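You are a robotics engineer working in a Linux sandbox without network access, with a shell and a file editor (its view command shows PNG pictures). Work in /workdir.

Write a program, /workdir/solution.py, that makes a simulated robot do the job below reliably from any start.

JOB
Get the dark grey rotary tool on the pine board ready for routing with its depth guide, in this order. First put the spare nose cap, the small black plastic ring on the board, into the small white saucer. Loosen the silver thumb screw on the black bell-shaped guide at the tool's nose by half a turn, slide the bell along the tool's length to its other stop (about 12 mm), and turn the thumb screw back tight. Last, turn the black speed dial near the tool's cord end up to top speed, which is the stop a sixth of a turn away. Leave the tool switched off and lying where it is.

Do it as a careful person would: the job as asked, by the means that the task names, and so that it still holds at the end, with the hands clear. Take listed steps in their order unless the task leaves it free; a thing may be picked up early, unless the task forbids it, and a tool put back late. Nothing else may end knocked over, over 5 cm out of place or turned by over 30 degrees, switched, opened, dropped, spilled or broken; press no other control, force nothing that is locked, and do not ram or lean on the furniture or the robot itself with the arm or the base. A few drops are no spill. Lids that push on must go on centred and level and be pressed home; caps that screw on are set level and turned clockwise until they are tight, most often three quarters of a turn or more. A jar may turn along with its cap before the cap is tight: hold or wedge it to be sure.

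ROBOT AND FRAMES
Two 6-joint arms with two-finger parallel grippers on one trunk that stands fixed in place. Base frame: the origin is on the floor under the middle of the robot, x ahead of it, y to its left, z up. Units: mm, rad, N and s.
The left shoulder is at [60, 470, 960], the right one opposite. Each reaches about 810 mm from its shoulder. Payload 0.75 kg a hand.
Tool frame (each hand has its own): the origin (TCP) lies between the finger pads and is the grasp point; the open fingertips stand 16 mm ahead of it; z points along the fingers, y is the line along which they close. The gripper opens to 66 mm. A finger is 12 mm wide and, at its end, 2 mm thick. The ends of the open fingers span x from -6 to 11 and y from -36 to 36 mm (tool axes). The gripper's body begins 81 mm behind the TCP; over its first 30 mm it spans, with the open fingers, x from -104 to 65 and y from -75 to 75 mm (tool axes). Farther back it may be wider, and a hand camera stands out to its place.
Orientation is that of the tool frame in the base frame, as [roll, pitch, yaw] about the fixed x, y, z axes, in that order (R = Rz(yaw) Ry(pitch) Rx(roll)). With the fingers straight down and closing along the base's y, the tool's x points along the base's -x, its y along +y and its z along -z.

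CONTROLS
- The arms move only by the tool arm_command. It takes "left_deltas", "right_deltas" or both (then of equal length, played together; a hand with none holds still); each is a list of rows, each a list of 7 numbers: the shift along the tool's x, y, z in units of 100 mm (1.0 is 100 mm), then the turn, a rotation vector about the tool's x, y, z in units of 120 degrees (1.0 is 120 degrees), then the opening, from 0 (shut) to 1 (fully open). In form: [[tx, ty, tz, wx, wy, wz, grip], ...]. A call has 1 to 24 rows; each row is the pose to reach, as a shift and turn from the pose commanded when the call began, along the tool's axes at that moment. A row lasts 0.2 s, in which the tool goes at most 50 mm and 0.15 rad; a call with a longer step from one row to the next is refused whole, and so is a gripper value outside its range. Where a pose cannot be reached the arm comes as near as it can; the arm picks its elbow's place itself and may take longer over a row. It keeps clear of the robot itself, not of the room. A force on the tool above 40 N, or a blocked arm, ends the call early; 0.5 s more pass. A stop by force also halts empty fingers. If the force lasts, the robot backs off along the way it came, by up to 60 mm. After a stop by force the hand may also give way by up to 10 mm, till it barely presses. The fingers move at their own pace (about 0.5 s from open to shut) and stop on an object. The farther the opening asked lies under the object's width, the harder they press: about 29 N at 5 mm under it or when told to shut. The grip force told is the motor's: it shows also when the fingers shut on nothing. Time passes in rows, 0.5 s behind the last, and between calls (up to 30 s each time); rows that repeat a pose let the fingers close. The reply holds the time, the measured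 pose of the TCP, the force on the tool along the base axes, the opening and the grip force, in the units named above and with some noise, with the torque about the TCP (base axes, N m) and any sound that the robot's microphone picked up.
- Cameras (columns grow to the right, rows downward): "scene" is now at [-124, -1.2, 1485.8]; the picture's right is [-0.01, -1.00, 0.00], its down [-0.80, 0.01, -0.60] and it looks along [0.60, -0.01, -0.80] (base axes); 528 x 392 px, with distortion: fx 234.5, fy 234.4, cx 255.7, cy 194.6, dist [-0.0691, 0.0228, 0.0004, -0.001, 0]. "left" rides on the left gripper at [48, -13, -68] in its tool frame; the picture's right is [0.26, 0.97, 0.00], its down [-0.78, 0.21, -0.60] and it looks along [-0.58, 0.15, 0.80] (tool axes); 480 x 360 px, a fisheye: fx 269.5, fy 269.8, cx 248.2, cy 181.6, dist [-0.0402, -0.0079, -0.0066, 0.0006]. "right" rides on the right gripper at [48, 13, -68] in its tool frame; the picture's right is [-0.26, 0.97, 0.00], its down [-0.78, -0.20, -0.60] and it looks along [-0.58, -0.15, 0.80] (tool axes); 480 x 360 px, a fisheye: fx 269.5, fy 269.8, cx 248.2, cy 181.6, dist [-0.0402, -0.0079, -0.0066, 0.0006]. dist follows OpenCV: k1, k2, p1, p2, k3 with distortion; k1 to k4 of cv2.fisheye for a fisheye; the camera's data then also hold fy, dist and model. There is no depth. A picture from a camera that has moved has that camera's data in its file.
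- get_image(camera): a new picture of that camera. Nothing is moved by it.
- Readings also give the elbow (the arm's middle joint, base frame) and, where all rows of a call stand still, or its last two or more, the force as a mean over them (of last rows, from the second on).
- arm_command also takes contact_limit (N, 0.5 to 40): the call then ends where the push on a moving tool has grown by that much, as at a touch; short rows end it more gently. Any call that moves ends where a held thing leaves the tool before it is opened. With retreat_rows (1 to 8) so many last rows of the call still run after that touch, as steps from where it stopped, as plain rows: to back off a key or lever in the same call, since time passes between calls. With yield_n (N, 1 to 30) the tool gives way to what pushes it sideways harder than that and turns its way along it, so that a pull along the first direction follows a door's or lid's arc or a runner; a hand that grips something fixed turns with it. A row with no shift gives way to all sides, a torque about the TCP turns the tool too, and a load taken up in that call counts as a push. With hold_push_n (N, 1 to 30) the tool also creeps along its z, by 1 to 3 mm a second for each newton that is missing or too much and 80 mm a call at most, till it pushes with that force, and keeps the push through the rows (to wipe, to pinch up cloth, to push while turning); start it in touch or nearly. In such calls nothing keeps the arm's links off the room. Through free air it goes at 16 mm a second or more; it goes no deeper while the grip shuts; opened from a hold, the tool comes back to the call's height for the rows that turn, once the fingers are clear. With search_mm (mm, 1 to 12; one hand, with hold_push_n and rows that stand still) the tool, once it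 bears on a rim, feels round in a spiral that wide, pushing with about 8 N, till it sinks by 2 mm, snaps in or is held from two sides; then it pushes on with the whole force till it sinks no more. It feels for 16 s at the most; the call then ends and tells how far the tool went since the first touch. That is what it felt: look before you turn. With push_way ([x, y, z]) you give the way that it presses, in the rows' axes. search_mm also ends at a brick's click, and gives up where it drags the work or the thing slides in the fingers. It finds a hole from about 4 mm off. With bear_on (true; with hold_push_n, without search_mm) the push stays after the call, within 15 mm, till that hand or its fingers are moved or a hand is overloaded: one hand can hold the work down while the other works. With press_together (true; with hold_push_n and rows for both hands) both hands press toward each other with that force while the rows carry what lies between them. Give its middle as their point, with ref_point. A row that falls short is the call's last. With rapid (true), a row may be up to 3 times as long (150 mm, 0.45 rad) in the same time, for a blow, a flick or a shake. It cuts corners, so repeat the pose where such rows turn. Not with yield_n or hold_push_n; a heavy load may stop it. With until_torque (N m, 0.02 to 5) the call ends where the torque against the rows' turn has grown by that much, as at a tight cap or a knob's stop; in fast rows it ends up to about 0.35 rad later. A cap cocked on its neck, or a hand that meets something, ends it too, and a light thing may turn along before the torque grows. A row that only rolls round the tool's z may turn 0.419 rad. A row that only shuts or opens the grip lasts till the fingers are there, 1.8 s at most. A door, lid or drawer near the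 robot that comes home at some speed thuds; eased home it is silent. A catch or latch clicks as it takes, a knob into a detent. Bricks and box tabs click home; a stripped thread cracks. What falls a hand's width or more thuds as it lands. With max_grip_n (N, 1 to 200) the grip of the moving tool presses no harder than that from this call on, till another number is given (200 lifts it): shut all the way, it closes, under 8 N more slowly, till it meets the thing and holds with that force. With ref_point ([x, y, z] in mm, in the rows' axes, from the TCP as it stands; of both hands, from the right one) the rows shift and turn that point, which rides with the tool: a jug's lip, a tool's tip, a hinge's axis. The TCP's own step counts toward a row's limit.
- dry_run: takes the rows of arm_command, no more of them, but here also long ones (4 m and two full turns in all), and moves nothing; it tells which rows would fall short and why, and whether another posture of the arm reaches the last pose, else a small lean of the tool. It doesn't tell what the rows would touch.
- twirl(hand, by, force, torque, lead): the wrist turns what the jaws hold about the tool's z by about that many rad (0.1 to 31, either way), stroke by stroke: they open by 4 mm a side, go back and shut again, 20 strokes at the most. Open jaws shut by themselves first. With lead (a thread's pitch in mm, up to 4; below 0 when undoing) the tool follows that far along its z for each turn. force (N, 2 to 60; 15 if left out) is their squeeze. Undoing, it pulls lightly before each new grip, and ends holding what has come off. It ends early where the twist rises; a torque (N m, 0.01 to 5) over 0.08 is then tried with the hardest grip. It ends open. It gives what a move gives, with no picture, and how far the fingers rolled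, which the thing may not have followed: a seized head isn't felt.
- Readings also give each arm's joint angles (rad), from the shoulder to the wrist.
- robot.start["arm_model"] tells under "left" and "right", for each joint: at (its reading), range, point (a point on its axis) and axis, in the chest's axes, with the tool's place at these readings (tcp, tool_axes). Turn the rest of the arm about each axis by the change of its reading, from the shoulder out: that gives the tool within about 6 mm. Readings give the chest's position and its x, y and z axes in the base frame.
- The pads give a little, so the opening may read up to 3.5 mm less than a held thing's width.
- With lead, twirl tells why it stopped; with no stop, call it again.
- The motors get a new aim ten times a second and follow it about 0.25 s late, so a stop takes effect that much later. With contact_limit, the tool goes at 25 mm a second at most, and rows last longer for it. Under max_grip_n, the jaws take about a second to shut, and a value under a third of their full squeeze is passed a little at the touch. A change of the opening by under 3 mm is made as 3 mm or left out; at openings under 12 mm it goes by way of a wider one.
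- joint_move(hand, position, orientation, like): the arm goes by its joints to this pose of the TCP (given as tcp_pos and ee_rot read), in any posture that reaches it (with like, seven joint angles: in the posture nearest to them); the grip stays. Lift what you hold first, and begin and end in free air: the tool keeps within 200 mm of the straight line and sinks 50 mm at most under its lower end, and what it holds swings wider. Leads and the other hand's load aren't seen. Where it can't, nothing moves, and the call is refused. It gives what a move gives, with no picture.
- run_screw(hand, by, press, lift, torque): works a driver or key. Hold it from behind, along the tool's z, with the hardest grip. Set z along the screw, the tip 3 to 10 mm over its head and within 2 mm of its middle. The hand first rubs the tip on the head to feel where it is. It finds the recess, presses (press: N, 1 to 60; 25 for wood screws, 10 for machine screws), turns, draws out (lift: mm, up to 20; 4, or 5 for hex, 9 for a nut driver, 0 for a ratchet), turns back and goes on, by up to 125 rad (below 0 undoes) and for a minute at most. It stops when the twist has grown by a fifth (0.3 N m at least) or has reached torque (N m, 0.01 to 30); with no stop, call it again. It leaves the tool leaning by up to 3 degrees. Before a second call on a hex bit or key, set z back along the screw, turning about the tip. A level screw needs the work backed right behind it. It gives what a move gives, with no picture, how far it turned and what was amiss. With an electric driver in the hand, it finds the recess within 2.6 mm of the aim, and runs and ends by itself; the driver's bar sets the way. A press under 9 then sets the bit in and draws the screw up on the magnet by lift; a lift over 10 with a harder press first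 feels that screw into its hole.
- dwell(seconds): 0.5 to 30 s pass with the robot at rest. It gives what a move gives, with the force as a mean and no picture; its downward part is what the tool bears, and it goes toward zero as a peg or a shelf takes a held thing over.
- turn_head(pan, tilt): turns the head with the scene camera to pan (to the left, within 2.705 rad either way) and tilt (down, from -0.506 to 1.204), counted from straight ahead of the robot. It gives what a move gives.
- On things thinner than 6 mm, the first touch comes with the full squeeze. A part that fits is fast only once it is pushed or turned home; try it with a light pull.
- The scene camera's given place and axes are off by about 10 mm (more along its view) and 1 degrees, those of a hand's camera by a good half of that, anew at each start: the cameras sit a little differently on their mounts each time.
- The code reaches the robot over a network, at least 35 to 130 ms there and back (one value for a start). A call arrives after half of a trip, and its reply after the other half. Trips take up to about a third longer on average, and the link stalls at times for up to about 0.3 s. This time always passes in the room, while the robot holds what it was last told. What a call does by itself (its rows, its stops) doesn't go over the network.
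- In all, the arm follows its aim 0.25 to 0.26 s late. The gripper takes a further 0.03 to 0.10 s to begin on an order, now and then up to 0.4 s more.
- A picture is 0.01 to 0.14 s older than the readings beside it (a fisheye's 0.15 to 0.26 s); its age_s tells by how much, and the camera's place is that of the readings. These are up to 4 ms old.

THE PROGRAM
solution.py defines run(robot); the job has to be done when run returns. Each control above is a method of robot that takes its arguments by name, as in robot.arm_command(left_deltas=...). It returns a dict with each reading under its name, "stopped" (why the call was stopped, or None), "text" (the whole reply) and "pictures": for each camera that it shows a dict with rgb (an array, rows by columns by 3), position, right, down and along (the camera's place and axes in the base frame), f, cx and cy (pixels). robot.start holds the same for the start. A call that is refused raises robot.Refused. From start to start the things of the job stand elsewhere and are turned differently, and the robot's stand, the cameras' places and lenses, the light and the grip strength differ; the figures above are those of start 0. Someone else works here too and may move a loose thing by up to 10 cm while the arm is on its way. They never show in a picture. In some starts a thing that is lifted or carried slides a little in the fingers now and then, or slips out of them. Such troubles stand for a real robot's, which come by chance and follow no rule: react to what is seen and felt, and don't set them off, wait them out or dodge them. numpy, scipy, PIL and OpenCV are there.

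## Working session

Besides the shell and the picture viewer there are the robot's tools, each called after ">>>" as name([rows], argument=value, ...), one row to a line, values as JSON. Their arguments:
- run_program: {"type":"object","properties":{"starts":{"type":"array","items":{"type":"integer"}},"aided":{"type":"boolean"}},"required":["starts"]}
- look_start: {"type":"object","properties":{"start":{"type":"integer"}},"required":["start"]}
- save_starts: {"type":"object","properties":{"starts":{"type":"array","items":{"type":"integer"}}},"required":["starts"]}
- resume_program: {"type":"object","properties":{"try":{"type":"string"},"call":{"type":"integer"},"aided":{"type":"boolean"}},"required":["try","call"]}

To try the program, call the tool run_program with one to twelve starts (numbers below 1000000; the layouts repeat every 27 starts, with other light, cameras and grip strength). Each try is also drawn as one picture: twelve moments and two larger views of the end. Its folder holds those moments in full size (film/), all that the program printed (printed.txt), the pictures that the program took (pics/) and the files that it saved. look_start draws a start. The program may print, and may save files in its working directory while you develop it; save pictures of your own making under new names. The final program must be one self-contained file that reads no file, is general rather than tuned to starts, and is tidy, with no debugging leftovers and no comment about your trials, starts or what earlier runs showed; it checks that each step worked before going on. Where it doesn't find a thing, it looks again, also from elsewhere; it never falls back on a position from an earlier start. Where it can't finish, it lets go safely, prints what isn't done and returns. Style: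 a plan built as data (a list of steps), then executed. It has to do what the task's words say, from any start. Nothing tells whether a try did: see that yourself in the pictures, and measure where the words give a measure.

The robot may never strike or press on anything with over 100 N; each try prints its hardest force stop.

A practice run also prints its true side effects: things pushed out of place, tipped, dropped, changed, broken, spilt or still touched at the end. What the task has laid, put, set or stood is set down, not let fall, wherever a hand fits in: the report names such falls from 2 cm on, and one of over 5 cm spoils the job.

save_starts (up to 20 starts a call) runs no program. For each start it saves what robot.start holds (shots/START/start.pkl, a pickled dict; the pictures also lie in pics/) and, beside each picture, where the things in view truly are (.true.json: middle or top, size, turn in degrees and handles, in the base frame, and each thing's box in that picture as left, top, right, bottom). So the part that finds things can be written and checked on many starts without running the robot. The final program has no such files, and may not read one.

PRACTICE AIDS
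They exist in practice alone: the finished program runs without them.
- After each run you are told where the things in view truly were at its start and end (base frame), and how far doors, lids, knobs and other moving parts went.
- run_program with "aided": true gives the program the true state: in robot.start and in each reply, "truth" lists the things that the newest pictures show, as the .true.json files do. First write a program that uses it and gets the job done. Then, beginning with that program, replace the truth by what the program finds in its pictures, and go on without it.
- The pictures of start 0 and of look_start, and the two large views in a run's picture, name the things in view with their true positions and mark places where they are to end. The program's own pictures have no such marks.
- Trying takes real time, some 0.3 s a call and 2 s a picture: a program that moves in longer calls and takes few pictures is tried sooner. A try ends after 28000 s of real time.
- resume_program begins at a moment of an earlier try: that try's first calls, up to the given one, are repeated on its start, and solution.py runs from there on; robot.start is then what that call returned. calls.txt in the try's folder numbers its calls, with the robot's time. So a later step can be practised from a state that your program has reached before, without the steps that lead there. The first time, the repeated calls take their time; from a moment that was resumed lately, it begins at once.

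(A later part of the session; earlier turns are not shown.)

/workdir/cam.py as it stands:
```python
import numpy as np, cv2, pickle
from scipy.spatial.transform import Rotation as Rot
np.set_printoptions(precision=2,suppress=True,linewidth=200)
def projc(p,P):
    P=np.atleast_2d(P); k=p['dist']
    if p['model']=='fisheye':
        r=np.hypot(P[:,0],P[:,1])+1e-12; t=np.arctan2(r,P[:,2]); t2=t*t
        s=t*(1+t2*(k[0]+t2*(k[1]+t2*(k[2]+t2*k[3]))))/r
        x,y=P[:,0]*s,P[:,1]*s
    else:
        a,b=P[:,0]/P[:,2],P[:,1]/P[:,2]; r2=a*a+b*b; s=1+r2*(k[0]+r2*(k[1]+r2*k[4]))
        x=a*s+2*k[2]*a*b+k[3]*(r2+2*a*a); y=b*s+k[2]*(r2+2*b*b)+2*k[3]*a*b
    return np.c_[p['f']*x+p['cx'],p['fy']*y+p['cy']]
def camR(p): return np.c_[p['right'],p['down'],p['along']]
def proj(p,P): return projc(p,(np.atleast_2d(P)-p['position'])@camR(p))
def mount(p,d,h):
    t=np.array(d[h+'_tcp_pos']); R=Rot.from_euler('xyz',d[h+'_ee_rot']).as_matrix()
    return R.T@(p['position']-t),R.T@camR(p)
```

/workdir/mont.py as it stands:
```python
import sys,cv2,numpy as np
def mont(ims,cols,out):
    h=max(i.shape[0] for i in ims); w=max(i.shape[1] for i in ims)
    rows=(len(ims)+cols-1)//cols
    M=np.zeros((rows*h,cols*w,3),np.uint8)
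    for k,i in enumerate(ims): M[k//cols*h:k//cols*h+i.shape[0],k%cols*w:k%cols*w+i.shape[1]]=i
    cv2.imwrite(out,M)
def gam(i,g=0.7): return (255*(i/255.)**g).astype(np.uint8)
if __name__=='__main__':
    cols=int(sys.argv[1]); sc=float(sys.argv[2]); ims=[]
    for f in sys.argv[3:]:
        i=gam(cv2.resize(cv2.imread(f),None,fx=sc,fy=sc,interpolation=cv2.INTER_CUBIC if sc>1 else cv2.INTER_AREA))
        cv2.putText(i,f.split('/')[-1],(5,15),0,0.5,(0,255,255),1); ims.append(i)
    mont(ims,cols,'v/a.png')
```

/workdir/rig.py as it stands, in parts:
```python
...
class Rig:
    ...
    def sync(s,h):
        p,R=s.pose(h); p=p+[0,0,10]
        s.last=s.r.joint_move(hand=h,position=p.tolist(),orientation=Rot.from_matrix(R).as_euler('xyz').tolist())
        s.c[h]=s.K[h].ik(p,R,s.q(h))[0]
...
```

View /workdir/v/a.png

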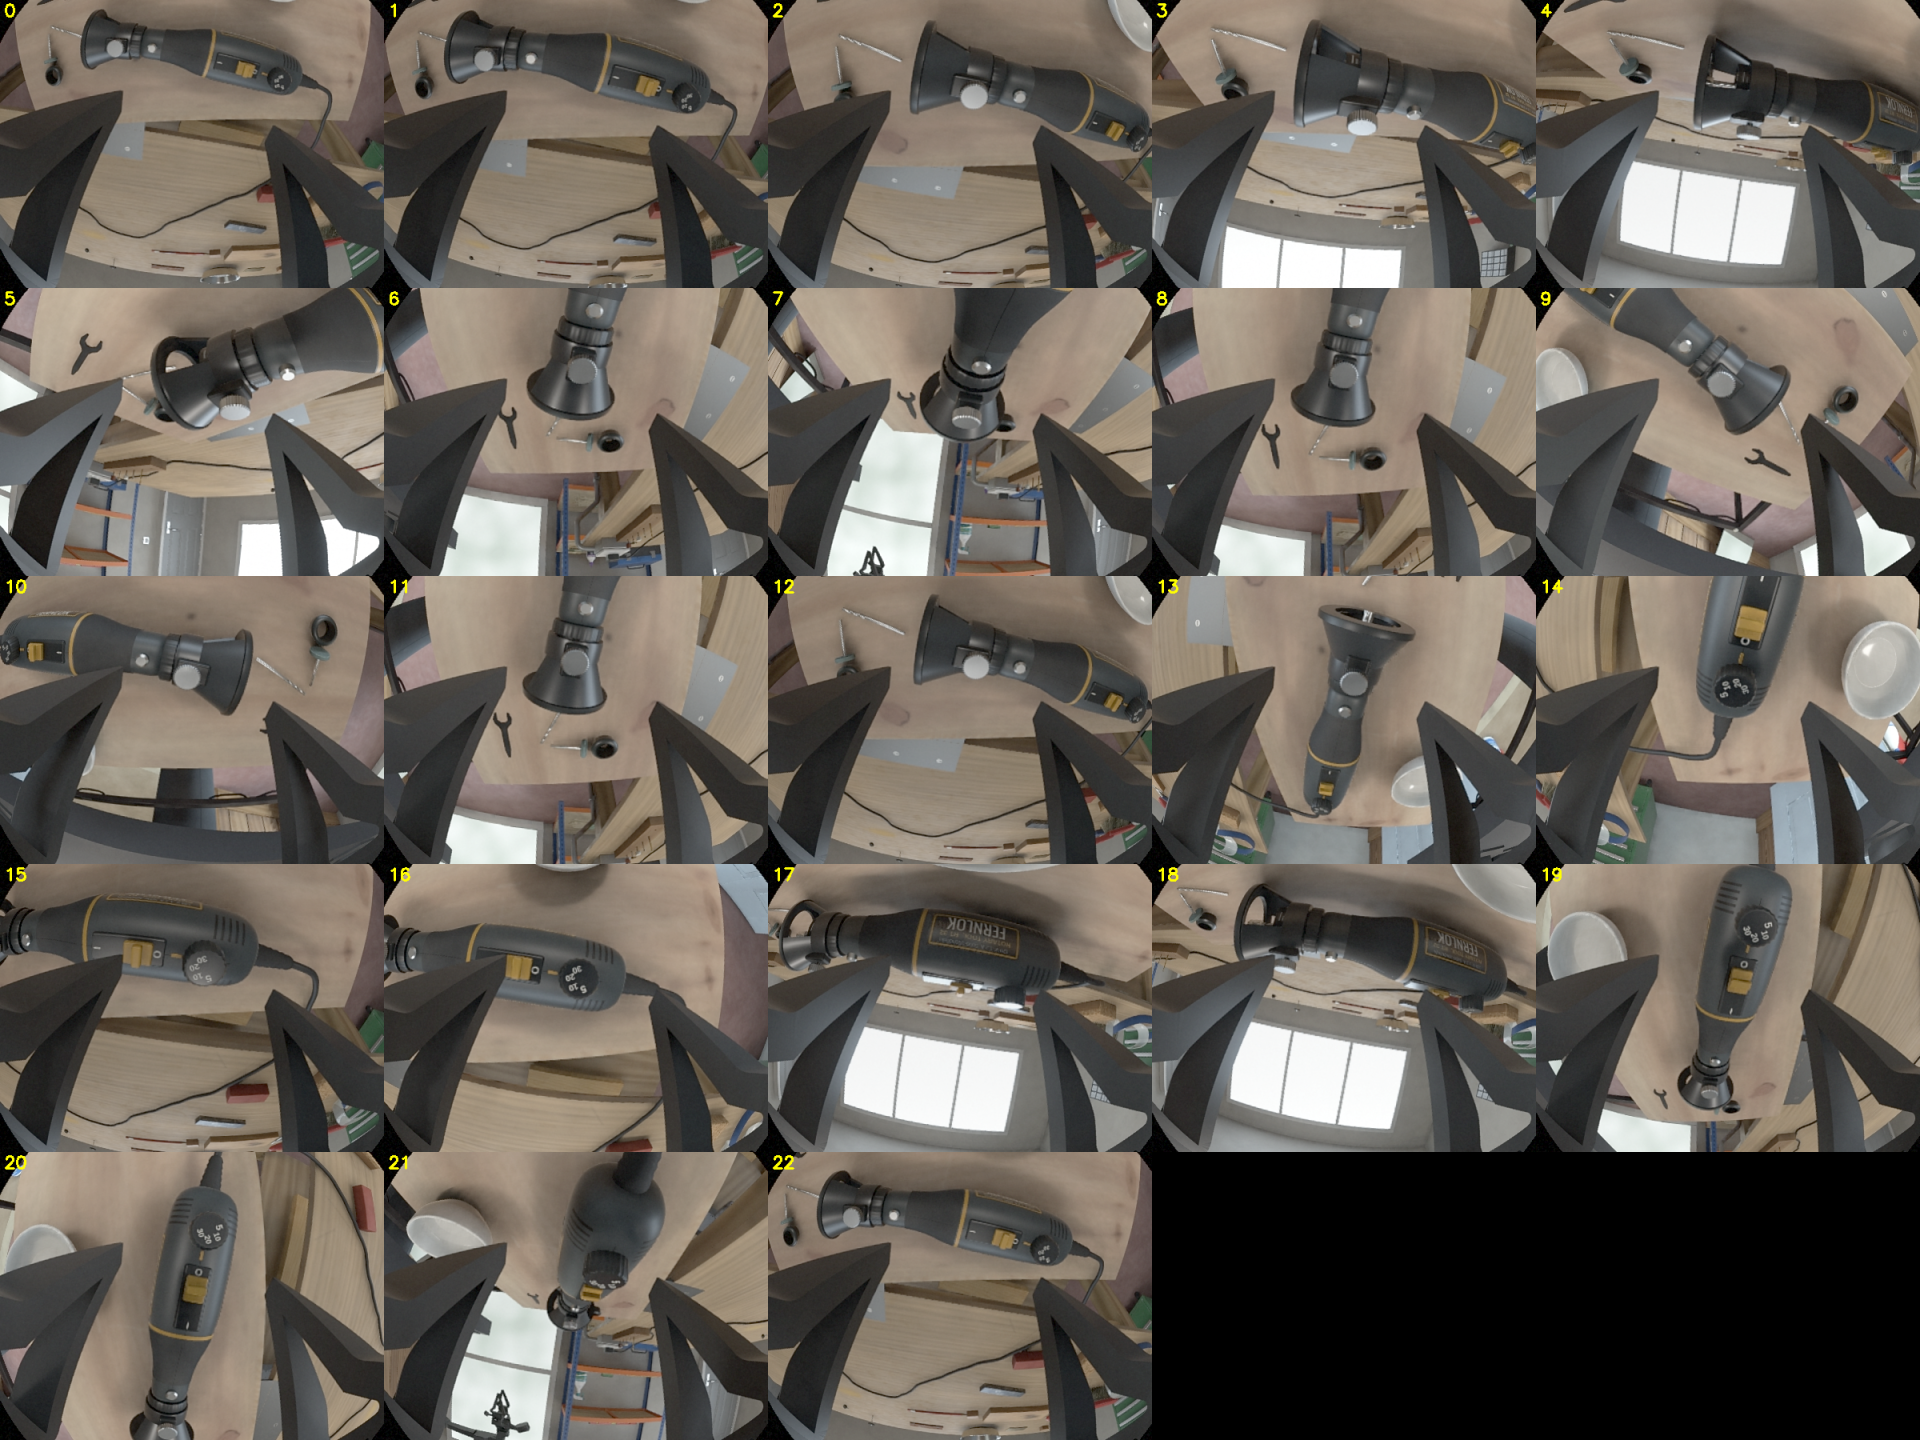

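```bash
cd /workdir; cat > crop.py <<'E'
from cam import *
from mont import *
def crop(rgb,box,s,g=0.55,grid=True):
    a,b,c,d=box
    i=gam(cv2.resize(rgb[b:d,a:c,::-1],None,fx=s,fy=s,interpolation=cv2.INTER_CUBIC),g).copy()
    if grid:
        for x in range((a//20+1)*20,c,20): cv2.putText(i,str(x),(int((x-a+.5)*s)-10,12),0,0.35,(0,255,255),1); cv2.line(i,(int((x-a+.5)*s),14),(int((x-a+.5)*s),20),(0,255,255),1)
        for y in range((b//20+1)*20,d,20): cv2.putText(i,str(y),(0,int((y-b+.5)*s)+4),0,0.35,(0,255,255),1); cv2.line(i,(24,int((y-b+.5)*s)),(30,int((y-b+.5)*s)),(0,255,255),1)
    return i
def draw(i,u,box,s,col=(0,255,0),closed=False,dots=False):
    v=(np.atleast_2d(u)-box[:2]+.5)*s-.5
    if dots:
        for x in v:
            if np.isfinite(x).all() and abs(x).max()<1e4: cv2.circle(i,tuple(np.int32(x*16)),16,col,-1,cv2.LINE_AA,4)
    else: cv2.polylines(i,[np.int32(v*16)],closed,col,1,cv2.LINE_AA,4)
E
python3 -c "
from crop import *
L=pickle.load(open('runs/006_start1/log.pkl','rb'))
B=[(2,(170,15,370,165)),(4,(190,35,390,185)),(5,(180,35,380,185)),(17,(170,45,370,195))]
mont([crop(L[k][3]['rgb'],b,4) for k,b in B],2,'v/a.png')
"
```

```text
(no output)
```

View /workdir/v/a.png

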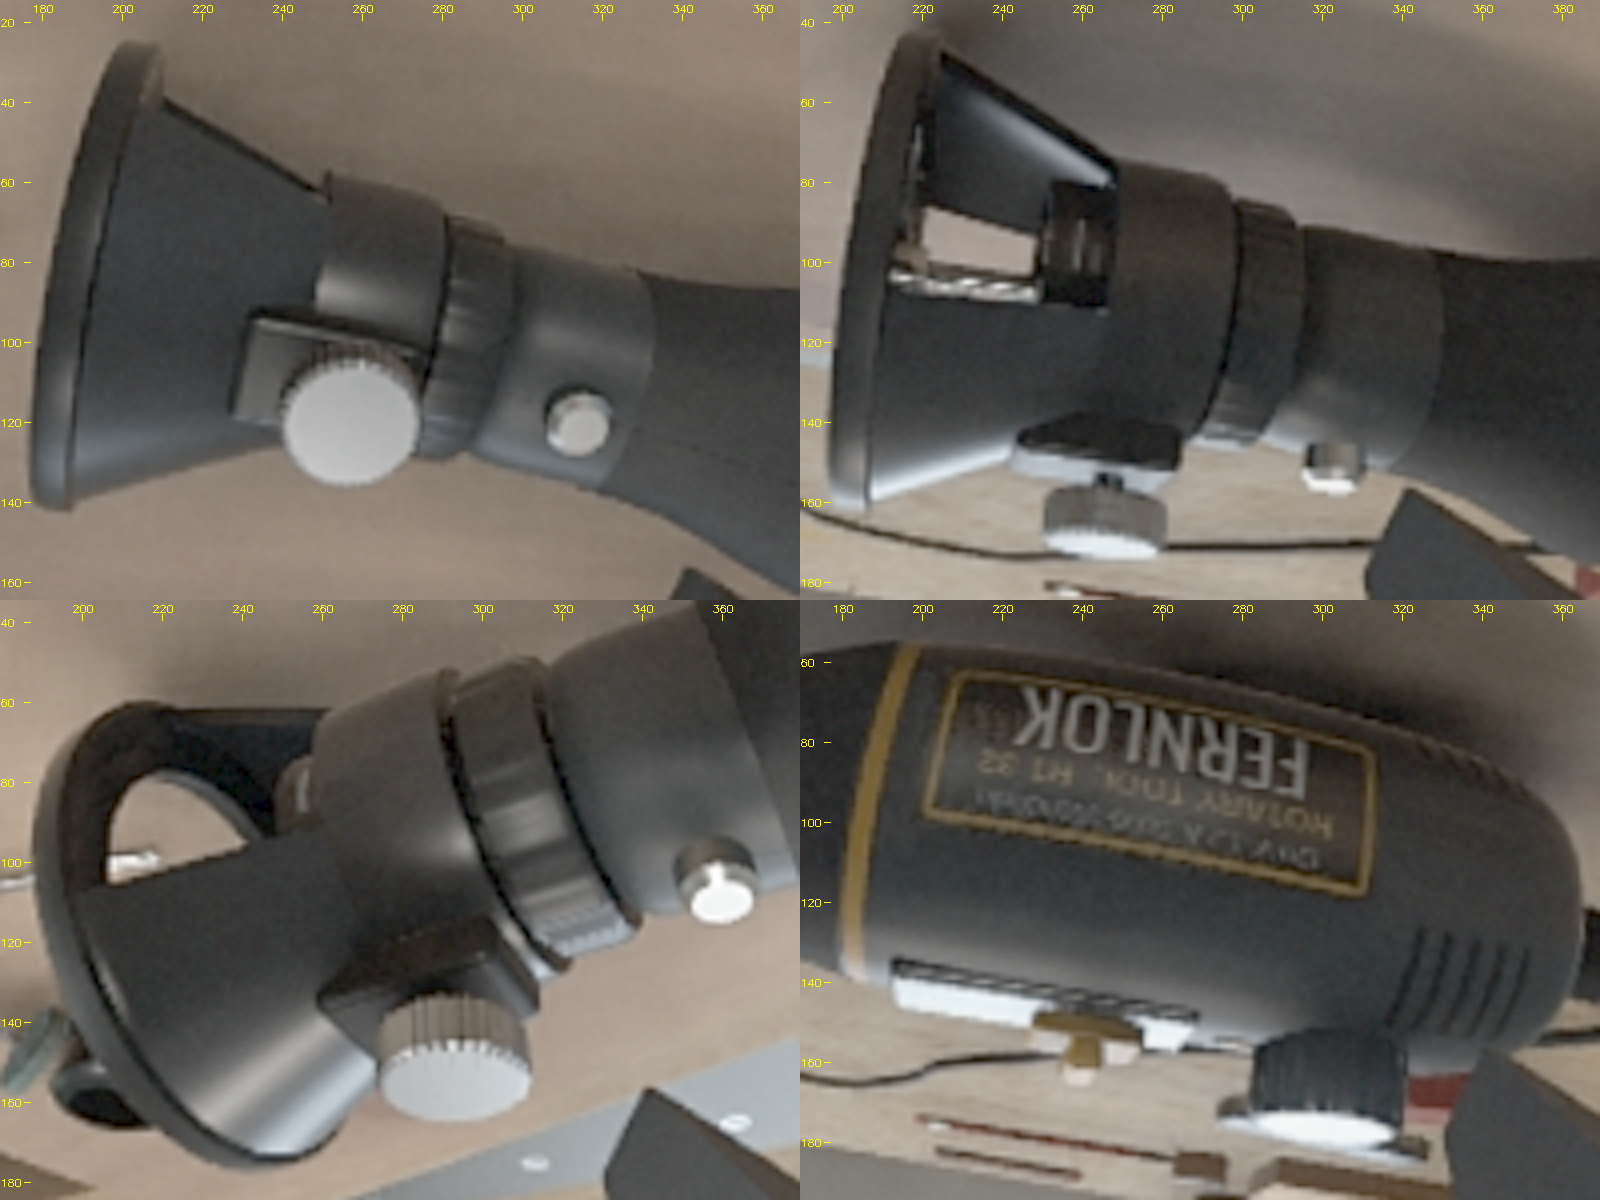

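```bash
cd /workdir; python3 -c "
from crop import *
L=pickle.load(open('runs/006_start1/log.pkl','rb'))
S=np.array([l[3]['rgb'] for l in L]); m=np.percentile(S,75,axis=0).astype(np.uint8)
cv2.imwrite('v/a.png',crop(m,(0,80,480,360),3.3))
"
```

```text
(no output)
```

View /workdir/v/a.png

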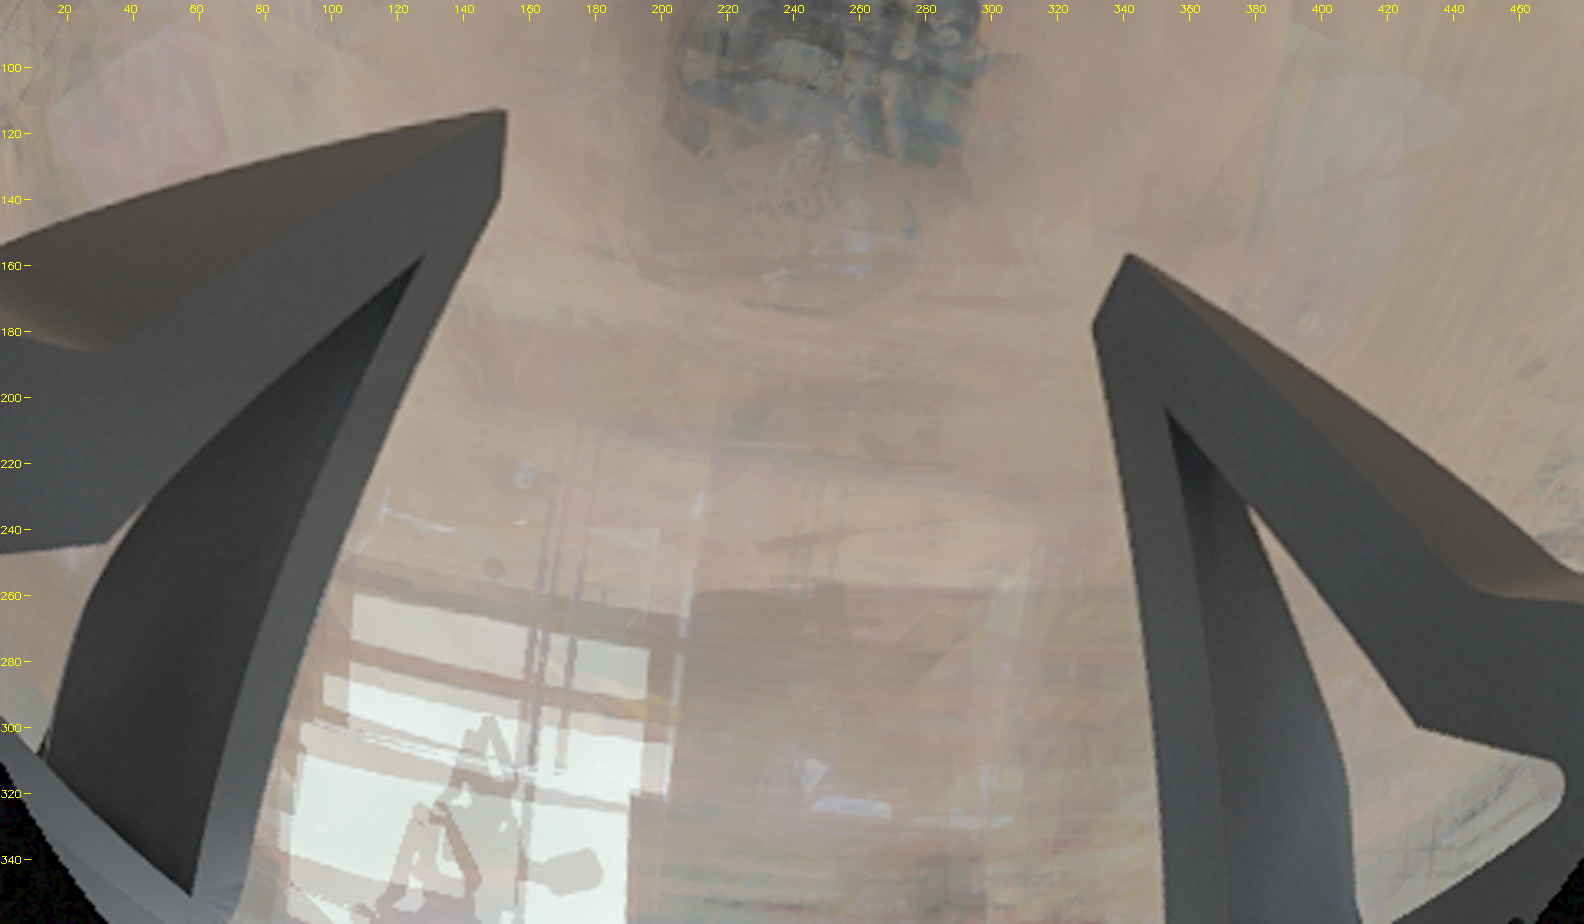

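```bash
cd /workdir; cat > geo.py <<'E'
import cv2
import numpy as np
from scipy.spatial.transform import Rotation

UP = np.array([0.0, 0.0, 1.0])


def unit(v):
    v = np.asarray(v, float)
    return v / (np.linalg.norm(v, axis=-1, keepdims=True) + 1e-12)


def turn(vector):
    """Rotation matrix of a rotation vector."""
    return cv2.Rodrigues(np.asarray(vector, float))[0]


def turn_vector(matrix):
    return Rotation.from_matrix(matrix).as_rotvec()


def frame(axes=np.eye(3), origin=(0, 0, 0)):
    """A 4 x 4 pose."""
    pose = np.eye(4)
    pose[:3, :3], pose[:3, 3] = axes, origin
    return pose


def invert(pose):
    return frame(pose[:3, :3].T, -pose[:3, :3].T @ pose[:3, 3])


def carry(pose, points):
    """Points given in a pose's frame, in the frame that the pose is given in."""
    return np.asarray(points, float) @ pose[:3, :3].T + pose[:3, 3]


def nudge(x):
    """The pose of a shift x[:3] and a turn x[3:6]."""
    return frame(turn(x[3:6]), x[:3])


def wrap(angle):
    return (angle + np.pi) % (2 * np.pi) - np.pi
E
cat > vis.py <<'E'
from geo import *


class Picture:
    """A camera picture with its lens model and the camera's pose as it is read."""

    def __init__(self, data, rgb=None):
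        self.rgb = np.asarray(data["rgb"] if rgb is None else rgb, np.float32)
        self.focal = np.array([data["f"], data["fy"]])
        self.centre = np.array([data["cx"], data["cy"]])
        self.dist = np.asarray(data["dist"], float)
        self.fisheye = data["model"] == "fisheye"
        axes = Rotation.from_matrix(np.c_[data["right"], data["down"], data["along"]])
        self.pose = frame(axes.as_matrix(), data["position"])
        self.size = np.array(self.rgb.shape[1::-1])
        smooth = cv2.GaussianBlur(self.rgb, (0, 0), 0.7)
        self.grey = smooth.mean(2)
        self.warmth = (smooth[..., 0] - smooth[..., 2]) / (self.grey + 20)

    def project(self, points):
        """Pixels of points given in the camera's frame."""
        xy, depth, k = points[..., :2], points[..., 2:], self.dist
        if self.fisheye:
            radius = np.linalg.norm(xy, axis=-1, keepdims=True) + 1e-9
            angle = np.minimum(np.arctan2(radius, depth), 1.35)
            flat = xy / radius * angle * np.polyval([k[3], k[2], k[1], k[0], 1], angle ** 2)
        else:
            flat = xy / np.maximum(depth, 1.0)
            r2 = np.minimum((flat ** 2).sum(-1, keepdims=True), 4.0)
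            skew = np.array([k[3], k[2]])
            flat = flat * (np.polyval([k[4], k[1], k[0], 1], r2) + 2 * (flat @ skew)[..., None]) + r2 * skew
        return flat * self.focal + self.centre

    def shows(self, pixels, margin=4):
        inside = ((pixels > margin) & (pixels < self.size - 1 - margin)).all(-1)
        if self.fisheye:
            inside &= np.linalg.norm(pixels - self.centre, axis=-1) < 262 - margin
        return inside

    @staticmethod
    def sample(image, pixels):
        grid = pixels.reshape(len(pixels), -1, 2).astype(np.float32)
        values = cv2.remap(image, grid, None, cv2.INTER_LINEAR, borderMode=cv2.BORDER_REPLICATE)
        return values.reshape(pixels.shape[:-1] + image.shape[2:])


DARK, BRIGHT, EITHER, ORANGE, STRIPE = range(5)


class Outline:
    """Points on a thing's edges: where they are, the edge's way, and what is inside it."""

    def __init__(self):
        self.parts = []

    def add(self, name, kind, points, ways, seen=True):
        count = len(points)
        self.parts.append((points, np.broadcast_to(ways, points.shape), np.full(count, kind),
                           np.full(count, name, object), np.broadcast_to(seen, count)))

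    def line(self, name, kind, a, b, count, seen=True):
        a, b = np.array(a, float), np.array(b, float)
        self.add(name, kind, a + (b - a) * (np.arange(count)[:, None] + 0.5) / count, unit(b - a), seen)

    def circle(self, name, kind, centre, radius, count, seen=True):
        """A level circle, seen from above."""
        angle = np.arange(count) * 2 * np.pi / count
        out = np.c_[np.cos(angle), np.sin(angle), 0 * angle]
        self.add(name, kind, np.asarray(centre) + radius * out, np.cross(UP, out), seen)

    def close(self):
        self.points, self.ways, self.kinds, self.names, self.seen = map(np.concatenate, zip(*self.parts))
        return self


def in_picture(picture, view, outline):
    """Pixels and outward normals of an outline; the inside lies left of the edge's way."""
    pixels = picture.project(carry(view, outline.points))
    way = unit(picture.project(carry(view, outline.points + 0.1 * outline.ways)) - pixels)
    return pixels, np.c_[-way[:, 1], way[:, 0]]


def edge_strength(picture, spots, normals, kinds):
    """How well each spot (points x candidates x 2) looks like its kind of edge; about 1 is clear."""
    normal = normals[:, None]
    along = normal[..., ::-1] * [1, -1]

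    def at(image, offset):
        return sum(picture.sample(image, spots + offset * normal + s * along) for s in (-1.2, 1.2)) / 2

    inner, outer = at(picture.grey, -1.0), at(picture.grey, 1.0)
    level = (at(picture.grey, -3.0) + at(picture.grey, 3.0)) / 2
    step = 4 * (outer - inner) / (level + 20)
    kinds = kinds[:, None]
    strength = np.where(kinds == DARK, step, np.where(kinds == BRIGHT, -step, abs(step)))
    if (kinds >= ORANGE).any():
        warm = lambda offset: at(picture.warmth, offset)
        strength = np.where(kinds == ORANGE, 6 * (warm(-1.5) - warm(1.5)), strength)
        strength = np.where(kinds == STRIPE, 3 * (2 * warm(0) - warm(-4) - warm(4)), strength)
    return np.maximum(strength, 0)


def find_edges(picture, pixels, normals, kinds, reach):
    """Offset along each normal of the best edge near it, and that edge's strength."""
    offsets = np.arange(-1.5 * reach - 1, 1.5 * reach + 1.01, 0.5)
    strength = edge_strength(picture, pixels[:, None] + offsets[:, None] * normals[:, None], normals, kinds)
    before, here, after = strength[:, :-2], strength[:, 1:-1], strength[:, 2:]
    peaks = np.tanh(here) * (here >= before) * (here > after)
    best = (peaks * np.exp(-0.5 * (offsets[1:-1] / reach) ** 2)).argmax(1)
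    rows = np.arange(len(best))
    a, b, c = before[rows, best], here[rows, best], after[rows, best]
    fine = np.clip(0.25 * (a - c) / np.minimum(a - 2 * b + c, -1e-6), -0.25, 0.25)
    return offsets[best + 1] + fine, peaks[rows, best]


class Fit:
    """A model's parameters, moved till its outline lies on the edges of a picture.

    model(x) gives the thing's pose in the camera's frame and its outline.
    spread tells how far each parameter is expected to lie from its guess.
    """

    def __init__(self, picture, model, guess, spread, hidden=None):
        self.picture, self.model, self.hidden = picture, model, hidden
        self.guess, self.spread = np.array(guess, float), np.array(spread, float)
        self.x = self.guess.copy()

    def look(self):
        view, self.outline = self.model(self.x)
        self.pixels, self.normals = in_picture(self.picture, view, self.outline)
        self.used = self.outline.seen & self.picture.shows(self.pixels)
        if self.hidden is not None:
            self.used &= Picture.sample(self.hidden, self.pixels) == 0
        return self.used.sum() >= 8

    def slopes(self):
        """Pixels of shift per spread of each parameter: points x 2 x parameters."""
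        columns = []
        for step in np.diag(self.spread * 0.01):
            view, outline = self.model(self.x + step)
            columns.append((self.picture.project(carry(view, outline.points)) - self.pixels)[self.used] / 0.01)
        return np.stack(columns, -1)

    def search(self, steps):
        """Tries steps of the first three parameters and takes the one that meets most edges."""
        if self.look():
            shifts = self.slopes()[..., :3] @ (steps / self.spread[:3]).T
            spots = self.pixels[self.used][:, None] + shifts.transpose(0, 2, 1)
            strength = edge_strength(self.picture, spots, self.normals[self.used], self.outline.kinds[self.used])
            self.x[:3] += steps[np.tanh(strength).mean(0).argmax()]
        return self

    def refine(self, reaches=(6, 4, 3, 2, 2, 1.5)):
        self.met = None
        for reach in reaches:
            if not self.look():
                return self
            normals = self.normals[self.used]
            offsets, strength = find_edges(self.picture, self.pixels[self.used], normals,
                                           self.outline.kinds[self.used], reach)
            slopes = np.einsum("ni,nip->np", normals, self.slopes())
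            prior = (self.guess - self.x) / self.spread
            step = np.zeros(len(prior))
            for _ in range(4):
                miss = offsets - slopes @ step
                weight = strength ** 2 / (1 + (2.5 * miss / reach) ** 2) ** 2
                weighted = slopes.T * weight
                step = np.linalg.solve(weighted @ slopes + np.eye(len(prior)), weighted @ offsets + prior)
            self.x += step * self.spread
        self.miss, self.weight = miss, weight
        self.met = (abs(miss) < 1.3) & (strength > 0.2)
        return self

    def share(self, *names):
        """The share of the named edges' visible points that were met in the picture."""
        if self.met is None:
            return 0.0
        chosen = np.isin(self.outline.names[self.used], names) if names else np.ones(len(self.met), bool)
        return self.met[chosen].sum() / max(chosen.sum(), 6)


def grid(*axes):
    return np.stack(np.meshgrid(*axes, indexing="ij"), -1).reshape(-1, len(axes))
E
cat > fingfit.py <<'E'
from vis import *
from crop import *
from scipy.optimize import least_squares
def nominal(h):
    s=1 if h=='left' else -1
    A=Rotation.from_matrix(np.array([[0.257*s,0.966,0],[-0.778,0.207*s,-0.595],[-0.575,0.153*s,0.804]]).T).as_matrix()
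    return frame(A,[48,-13*s,-68])
def fingers(G,gap):
    w,t0,xb,xa,ta,yo=G; o=Outline()
    for s in(-1,1):
        y=s*(gap/2+yo)
        def L(n,a,b,c):
            o.line(n,DARK,*((a,b) if s<0 else (b,a)),c)
        L('tip',(w-1.5,y,16),(-w+1.5,y,16),10)
        L('far',(-w+(xb+w)*.04,y,16-2.4),(xb,y,-44),30)
        L('near',(w+(xa-w)*.05,y+s*(t0+(ta-t0)*.05),14),(xa,y+s*ta,-24),30)
    return o.close()
if __name__=='__main__':
    D=[]
    for s in list(range(29))+[54]:
        d=pickle.load(open(f'shots/{s}/start.pkl','rb'))
        for h in('left','right'): D.append((h,Picture(d['pictures'][h]),d[h+'_finger_gap'],s))
    L=pickle.load(open('runs/006_start1/log.pkl','rb'))
    M=[mount(l[3],l[4],'left') for l in L]; print(np.mean([m[0] for m in M],0),np.mean([m[1] for m in M],0).T.round(4).tolist())
    m=np.percentile([l[3]['rgb'] for l in L],75,axis=0); pic=Picture(L[0][3],m)
    # hand-picked points on the clean outline give the first guess
    pts={(-1,'tip'):[(153,116),(151.5,137)],(-1,'far'):[(149,143),(120,200),(98,260),(79,330)],(-1,'near'):[(140,114),(60,133),(10,150)],
         (1,'tip'):[(340,159),(332,176)],(1,'far'):[(332,185),(343,250),(352,340)],(1,'near'):[(350,161),(410,202),(460,242)]}
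    def res(z):
        G=np.r_[6,2,z[:3],0]; view=invert(nominal('left')@nudge(z[3:])); o=fingers(G,66); px,n=in_picture(pic,view,o); r=[]
        for (s,nm),P in pts.items():
            k=np.where((o.names==nm)&(np.sign(o.points[:,1])==s))[0]
            for p in P:
                j=k[np.linalg.norm(px[k]-p,axis=1).argmin()]; r.append((p-px[j])@n[j])
        return np.r_[r,z[3:6]/4,z[6:]/0.007]
    r=least_squares(res,[-25,20,12,0,0,0,0,0,0],x_scale=[1,1,1,1,1,1,.01,.01,.01],diff_step=None); print(r.x,r.fun)
    G=np.r_[6,2,r.x[:3],0]
    px,n=in_picture(pic,invert(nominal('left')@nudge(r.x[3:])),fingers(G,66)); print(n[[0,20,50,70,90,120]])
    L=pickle.load(open('runs/004_start0/log.pkl','rb'))
    extra=[('left',Picture(L[k][3]),L[k][4]['left_finger_gap'],0) for k in(9,)]
    sp=[4,4,4,.007,.007,.007]
    for it in range(3):
        F=[]
        for h,p,gap,s in D+extra:
            o=fingers(G,gap); f=Fit(p,lambda x,h=h,o=o:(invert(nominal(h)@nudge(x)),o),np.zeros(6),sp)
            a=np.arange(-12,12.1,1.2); f.search(grid(a,a,a)).refine(); F.append(f)
        print(np.round([f.share() for f in F],2))
        # joint refinement by elimination of the per-picture parameters
        H=np.diag(1/np.array([.3,1,10,10,10,.5])**2); b=H@(np.array([6,2,G[2],G[3],G[4],0])-G)
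        for f,(h,p,gap,s) in zip(F,D+extra):
            if f.share()<0.7: continue
            f.look(); n=f.normals[f.used]; off,st=find_edges(p,f.pixels[f.used],n,f.outline.kinds[f.used],1.5); w=st**2/(1+(off/.6)**2)**2
            Jx=np.einsum('ni,nip->np',n,f.slopes()); view=f.model(f.x)[0]
            Jg=np.stack([((p.project(carry(view,fingers(G+e,gap).points))-f.pixels)[f.used]*n).sum(1)/.01 for e in np.eye(6)*.01],1)
            A=np.linalg.inv((Jx.T*w)@Jx+np.eye(6)); B=(Jg.T*w)@Jx
            H+=(Jg.T*w)@Jg-B@A@B.T; b+=(Jg.T*w)@off-B@A@((Jx.T*w)@off-f.x/f.spread)
        G=G+np.linalg.solve(H,b); X=np.array([f.x for f in F[:60]])*[1,1,1,57,57,57]
        print('G',G,'mean',X[0::2].mean(0),X[1::2].mean(0),'std',X.std(0),'max',abs(X).max(0), F[0].x,F[-1].x)
E
python3 fingfit.py
```

```text
[ 47.42 -12.33 -68.4 ] [[0.2569, 0.9664, -0.0001], [-0.7757, 0.2061, -0.5965], [-0.5764, 0.1533, 0.8027]]
[-15.24  15.83  11.12   1.47   1.25   8.48   0.    -0.01  -0.  ] [-0.8  -1.16  0.71  2.3   0.87 -0.68 -2.16  0.24 -0.06 -0.91 -0.38  2.69  1.07 -1.   -0.93  0.25 -0.08  0.37  0.31  2.12  0.25 -1.3  -0.42]
[[-1.   -0.1 ]
 [-0.91 -0.41]
 [-0.24 -0.97]
 [ 0.89  0.46]
 [ 0.99 -0.13]
 [ 0.59 -0.8 ]]
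[0.51 0.36 0.42 0.38 0.53 0.44 0.41 0.5  0.44 0.43 0.36 0.4  0.45 0.43 0.41 0.46 0.41 0.31 0.41 0.32 0.49 0.33 0.47 0.54 0.36 0.34 0.34 0.4  0.49 0.38 0.41 0.54 0.5  0.34 0.44 0.41 0.35 0.44 0.49
 0.39 0.43 0.34 0.31 0.45 0.39 0.38 0.48 0.32 0.39 0.25 0.34 0.29 0.35 0.49 0.34 0.43 0.34 0.44 0.51 0.32 0.29]
G [  6.     2.   -15.24  15.83  11.12   0.  ] mean [0.55 3.87 0.09 0.24 0.04 0.02] [ 0.73  3.59  0.54  0.19 -0.02  0.02] std [3.52 3.14 2.53 0.15 0.1  0.15] max [12.98 10.65  9.38  0.52  0.21  0.46] [-1.17  7.05 -2.73  0.   -0.   -0.  ] [ 2.31 13.06  3.69 -0.    0.   -0.  ]
[0.51 0.36 0.42 0.38 0.53 0.44 0.41 0.5  0.44 0.43 0.36 0.4  0.45 0.43 0.41 0.46 0.41 0.31 0.41 0.32 0.49 0.33 0.47 0.54 0.36 0.34 0.34 0.4  0.49 0.38 0.41 0.54 0.5  0.34 0.44 0.41 0.35 0.44 0.49
 0.39 0.43 0.34 0.31 0.45 0.39 0.38 0.48 0.32 0.39 0.25 0.34 0.29 0.35 0.49 0.34 0.43 0.34 0.44 0.51 0.32 0.29]
G [  6.     2.   -15.24  15.83  11.12   0.  ] mean [0.55 3.87 0.09 0.24 0.04 0.02] [ 0.73  3.59  0.54  0.19 -0.02  0.02] std [3.52 3.14 2.53 0.15 0.1  0.15] max [12.98 10.65  9.38  0.52  0.21  0.46] [-1.17  7.05 -2.73  0.   -0.   -0.  ] [ 2.31 13.06  3.69 -0.    0.   -0.  ]
[0.51 0.36 0.42 0.38 0.53 0.44 0.41 0.5  0.44 0.43 0.36 0.4  0.45 0.43 0.41 0.46 0.41 0.31 0.41 0.32 0.49 0.33 0.47 0.54 0.36 0.34 0.34 0.4  0.49 0.38 0.41 0.54 0.5  0.34 0.44 0.41 0.35 0.44 0.49
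 0.39 0.43 0.34 0.31 0.45 0.39 0.38 0.48 0.32 0.39 0.25 0.34 0.29 0.35 0.49 0.34 0.43 0.34 0.44 0.51 0.32 0.29]
G [  6.     2.   -15.24  15.83  11.12   0.  ] mean [0.55 3.87 0.09 0.24 0.04 0.02] [ 0.73  3.59  0.54  0.19 -0.02  0.02] std [3.52 3.14 2.53 0.15 0.1  0.15] max [12.98 10.65  9.38  0.52  0.21  0.46] [-1.17  7.05 -2.73  0.   -0.   -0.  ] [ 2.31 13.06  3.69 -0.    0.   -0.  ]
```

```bash
cd /workdir; sed -i 's/if s<0 else (b,a)),c)/if s>0 else (b,a)),c)/; s/if f.share()<0.7: continue/if f.share()<0.55: continue/; s/for it in range(3):/for it in range(4):/; s/        print(np.round(\[f.share() for f in F\],2))/        if it==3: print(np.round([f.share() for f in F],2))/' fingfit.py; cat >> fingfit.py <<'E'
    R=np.full((len(F),140),np.nan)
    for i,f in enumerate(F): R[i,np.where(f.used)[0]]=np.where(f.weight>.1,f.miss,np.nan)
    print(np.nanmedian(R[0:60:2],0).round(1)); print(np.nanmedian(R[1:60:2],0).round(1)); print(R[-1].round(1))
E
python3 fingfit.py 2>&1 | tail -n +8
```

```text
 [-0.89 -0.45]
 [-0.98  0.18]
 [-0.57  0.82]]
G [  5.85   2.17 -15.19  16.01  10.92  -0.29] mean [ 1.82  3.55  1.42  0.06 -0.27 -0.4 ] [-0.72  3.67  0.91  0.12  0.34  0.51] std [3.86 4.28 5.53 0.18 0.37 0.54] max [ 9.18  9.59 13.43  0.45  0.68  0.98] [-0.77  5.02  6.18 -0.   -0.   -0.01] [-2.47  8.96  5.37 -0.    0.01  0.01]
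G [  5.84   2.15 -15.23  16.22  10.75  -0.08] mean [ 2.14  3.37  1.8   0.07 -0.27 -0.38] [-1.01  3.79  1.37  0.12  0.34  0.51] std [4.   3.87 5.8  0.17 0.37 0.53] max [ 9.12  9.5  12.55  0.47  0.73  1.06] [-0.65  4.82  6.86 -0.   -0.   -0.01] [-2.46  8.43  7.29 -0.    0.01  0.01]
G [  5.76   1.99 -15.23  16.39  10.33  -0.3 ] mean [ 2.03  3.82  0.72  0.07 -0.28 -0.4 ] [-0.51  4.18  1.24  0.09  0.32  0.46] std [3.69 3.66 5.74 0.16 0.37 0.53] max [ 9.14  9.48 13.24  0.45  0.76  1.05] [-0.65  4.84  6.26 -0.   -0.   -0.01] [-2.5   8.38  6.16  0.    0.01  0.01]
[0.56 0.29 0.57 0.56 0.47 0.31 0.67 0.49 0.44 0.27 0.55 0.3  0.29 0.53 0.36 0.49 0.54 0.33 0.4  0.4  0.58 0.3  0.61 0.47 0.24 0.56 0.31 0.41 0.31 0.56 0.59 0.26 0.49 0.35 0.5  0.36 0.55 0.47 0.42
 0.4  0.58 0.5  0.67 0.46 0.61 0.51 0.46 0.41 0.61 0.6  0.59 0.54 0.43 0.47 0.59 0.56 0.41 0.49 0.39 0.44 0.41]
G [  5.74   2.03 -15.33  16.52  10.19  -0.04] mean [ 2.22  3.44  1.56  0.07 -0.29 -0.4 ] [-0.99  3.75  1.45  0.11  0.34  0.51] std [3.96 3.95 5.69 0.16 0.39 0.55] max [ 9.05 10.12 12.62  0.41  0.75  1.2 ] [-0.55  4.7   6.75 -0.   -0.01 -0.01] [-2.53  7.81  7.76  0.    0.01  0.01]
[ 0.2  0.2  0.1  0.1  0.1  0.   0.   0.1 -0.  -0.1 -0.2 -0.2 -0.2 -0.2 -0.2 -0.2 -0.2 -0.1 -0.1 -0.1 -0.1 -0.  -0.   0.   0.   0.   0.   0.1  0.1  0.1  0.1  0.2  0.1  0.1  0.2  0.2  0.3  0.2  0.2
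  0.2  0.1 -0.1 -0.2 -0.3  0.1  0.1  0.1  0.1 -0.   0.1 -0.1  0.  -0.  -0.   0.2  0.1  0.1  0.   0.3  0.1  0.2  0.3  0.2  0.2  0.   0.1 -0.1 -0.2 -0.1  0.2 -0.   0.  -0.   0.  -0.   0.   0.   0.
 -0.1 -0.3 -0.3 -0.2 -0.4 -0.4 -0.4 -0.4 -0.3 -0.4 -0.4 -0.2 -0.3 -0.2 -0.2 -0.1 -0.1 -0.   0.   0.   0.1 -0.   0.1  0.2  0.3  0.4  0.5  0.4  0.3  0.5  0.4  0.4  0.   0.4 -0.1 -0.1  0.4 -0.1  0.
 -0.4  nan  nan  nan -0.2  0.3  nan -0.2 -0.2 -0.3 -0.2  nan -0.4 -0.   0.4  nan  0.1 -0.1  0.  -0.5  0.1  0.1  0.1]
[-0.2 -0.2 -0.1 -0.  -0.   0.   0.  -0.  -0.1 -0.   0.7  0.7  0.6  0.6  0.6  0.4  0.4  0.4  0.2  0.3  0.2  0.   0.2  0.  -0.  -0.1 -0.1 -0.2 -0.3 -0.3 -0.4 -0.5 -0.6 -0.5 -0.6 -0.7 -0.4 -0.4 -0.3
 -0.1  0.8 -0.   nan  nan  0.3  0.4 -0.3  nan  0.  -0.5  nan  0.4  nan  nan  nan  nan  nan  nan  nan  nan  nan  nan  0.4  nan  nan -0.6  nan  nan  nan -0.1 -0.2 -0.   0.1  0.1  0.1  0.2  0.2  0.2
  0.3  0.3  0.2  0.3  0.4  0.4  0.3  0.3  0.3  0.3  0.2  0.2  0.2  0.1  0.  -0.  -0.  -0.  -0.1 -0.1 -0.2 -0.1 -0.2 -0.2 -0.2 -0.2 -0.2 -0.2 -0.4 -0.3 -0.4 -0.2 -0.1  nan  nan -0.2  0.1  0.1 -0.1
 -0.1  0.   0.  -0.3 -0.4 -0.2  0.3  0.7  0.2  nan  0.6 -0.   0.1 -0.2 -0.1 -0.1  nan  nan  0.1  nan  nan -0.   0.6]
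[ nan  nan  nan  nan  nan  nan  nan  nan  nan  nan  nan  nan  nan  nan  nan  nan  nan  nan  nan  nan  nan  nan  nan  nan  nan  nan  nan  nan  nan  nan  nan  nan  nan  nan  nan -0.5 -0.3 -0.2  0.
  0.3  nan  nan  nan  nan  nan  nan  nan  nan  nan  nan  nan  nan  nan  nan  nan  nan  nan  nan  nan  nan  nan  nan  nan  nan  nan  nan  nan  nan  nan  nan  nan  nan  nan  nan  nan  nan  nan  nan
  nan  nan  0.2  0.7  0.5  0.6  0.4  0.1  0.3  0.2  0.1  0.3  0.2  0.1  nan -0.   0.1 -0.1  0.1 -0.2 -0.2 -0.2 -0.2 -0.1  0.1 -0.3 -0.4 -0.5 -0.4 -0.1 -0.4 -0.4  nan  nan  nan  nan  nan  nan  nan
  nan  nan  nan  nan  nan  nan  nan  nan  nan  nan  nan  nan  nan  nan  nan  nan  nan  nan  nan  nan  0.  -0.7  nan]
```

```bash
cd /workdir; cat > t.py <<'E'
from fingfit import *
L=pickle.load(open('runs/006_start1/log.pkl','rb'))
m=np.percentile([l[3]['rgb'] for l in L],75,axis=0); pic=Picture(L[0][3],m)
G=[5.74,2.03,-15.33,16.52,10.19,0]; o=fingers(G,66)
f=Fit(pic,lambda x:(invert(nominal('left')@nudge(x)),o),np.zeros(6),[4,4,4,.007,.007,.007]); a=np.arange(-12,12.1,1.2); f.search(grid(a,a,a)).refine(); f.look()
print(f.x,f.miss.round(1))
b=(0,80,480,360); i=crop(m.astype(np.uint8),b,3.3); draw(i,f.pixels,b,3.3,dots=True); cv2.imwrite('v/a.png',i)
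E
python3 t.py
```

```text
[ 1.33  2.52  7.66  0.   -0.01 -0.01] [ 0.  -0.1 -0.1 -0.1  0.1  0.1 -0.1 -0.2 -0.2 -0.5 -0.3 -0.4 -0.4 -0.5 -0.3 -0.4 -0.5 -0.1 -0.1 -0.1 -0.   0.1  0.   0.2  0.2 -0.1  0.2  0.1 -0.1  0.3  0.2  0.2  0.2  0.1  0.2  0.4  0.2  0.3  0.4
  0.3 -2.  -2.4  1.   1.8  2.2  2.2  2.1  2.1  1.9 -1.3 -1.3  1.7  1.8  0.9  1.6  1.8 -2.4 -2.2  1.6 -0.6  1.3  1.3  1.6  1.6 -3.1  1.6  1.6  1.6  1.5  1.2  0.1  0.   0.1  0.1  0.1  0.1  0.1 -0.
 -0.2 -0.2 -1.4 -1.3 -1.1 -1.  -1.  -0.9 -0.8 -0.8 -0.7 -0.7 -0.5 -0.4 -0.4 -0.4 -0.3 -0.2 -0.  -0.   0.   0.2  0.4  0.4  0.7  0.6  0.7  0.9  1.   1.   1.2  1.2 -3.1 -1.6 -1.4 -1.3 -1.4 -1.4 -1.6
 -1.2 -1.6 -1.2 -1.5 -3.  -3.  -1.2 -1.4 -1.1 -1.4 -1.1 -1.  -1.1 -1.4 -1.2 -1.2 -0.9 -0.8 -1.3 -1.3 -1.2 -1.1 -1. ]
```

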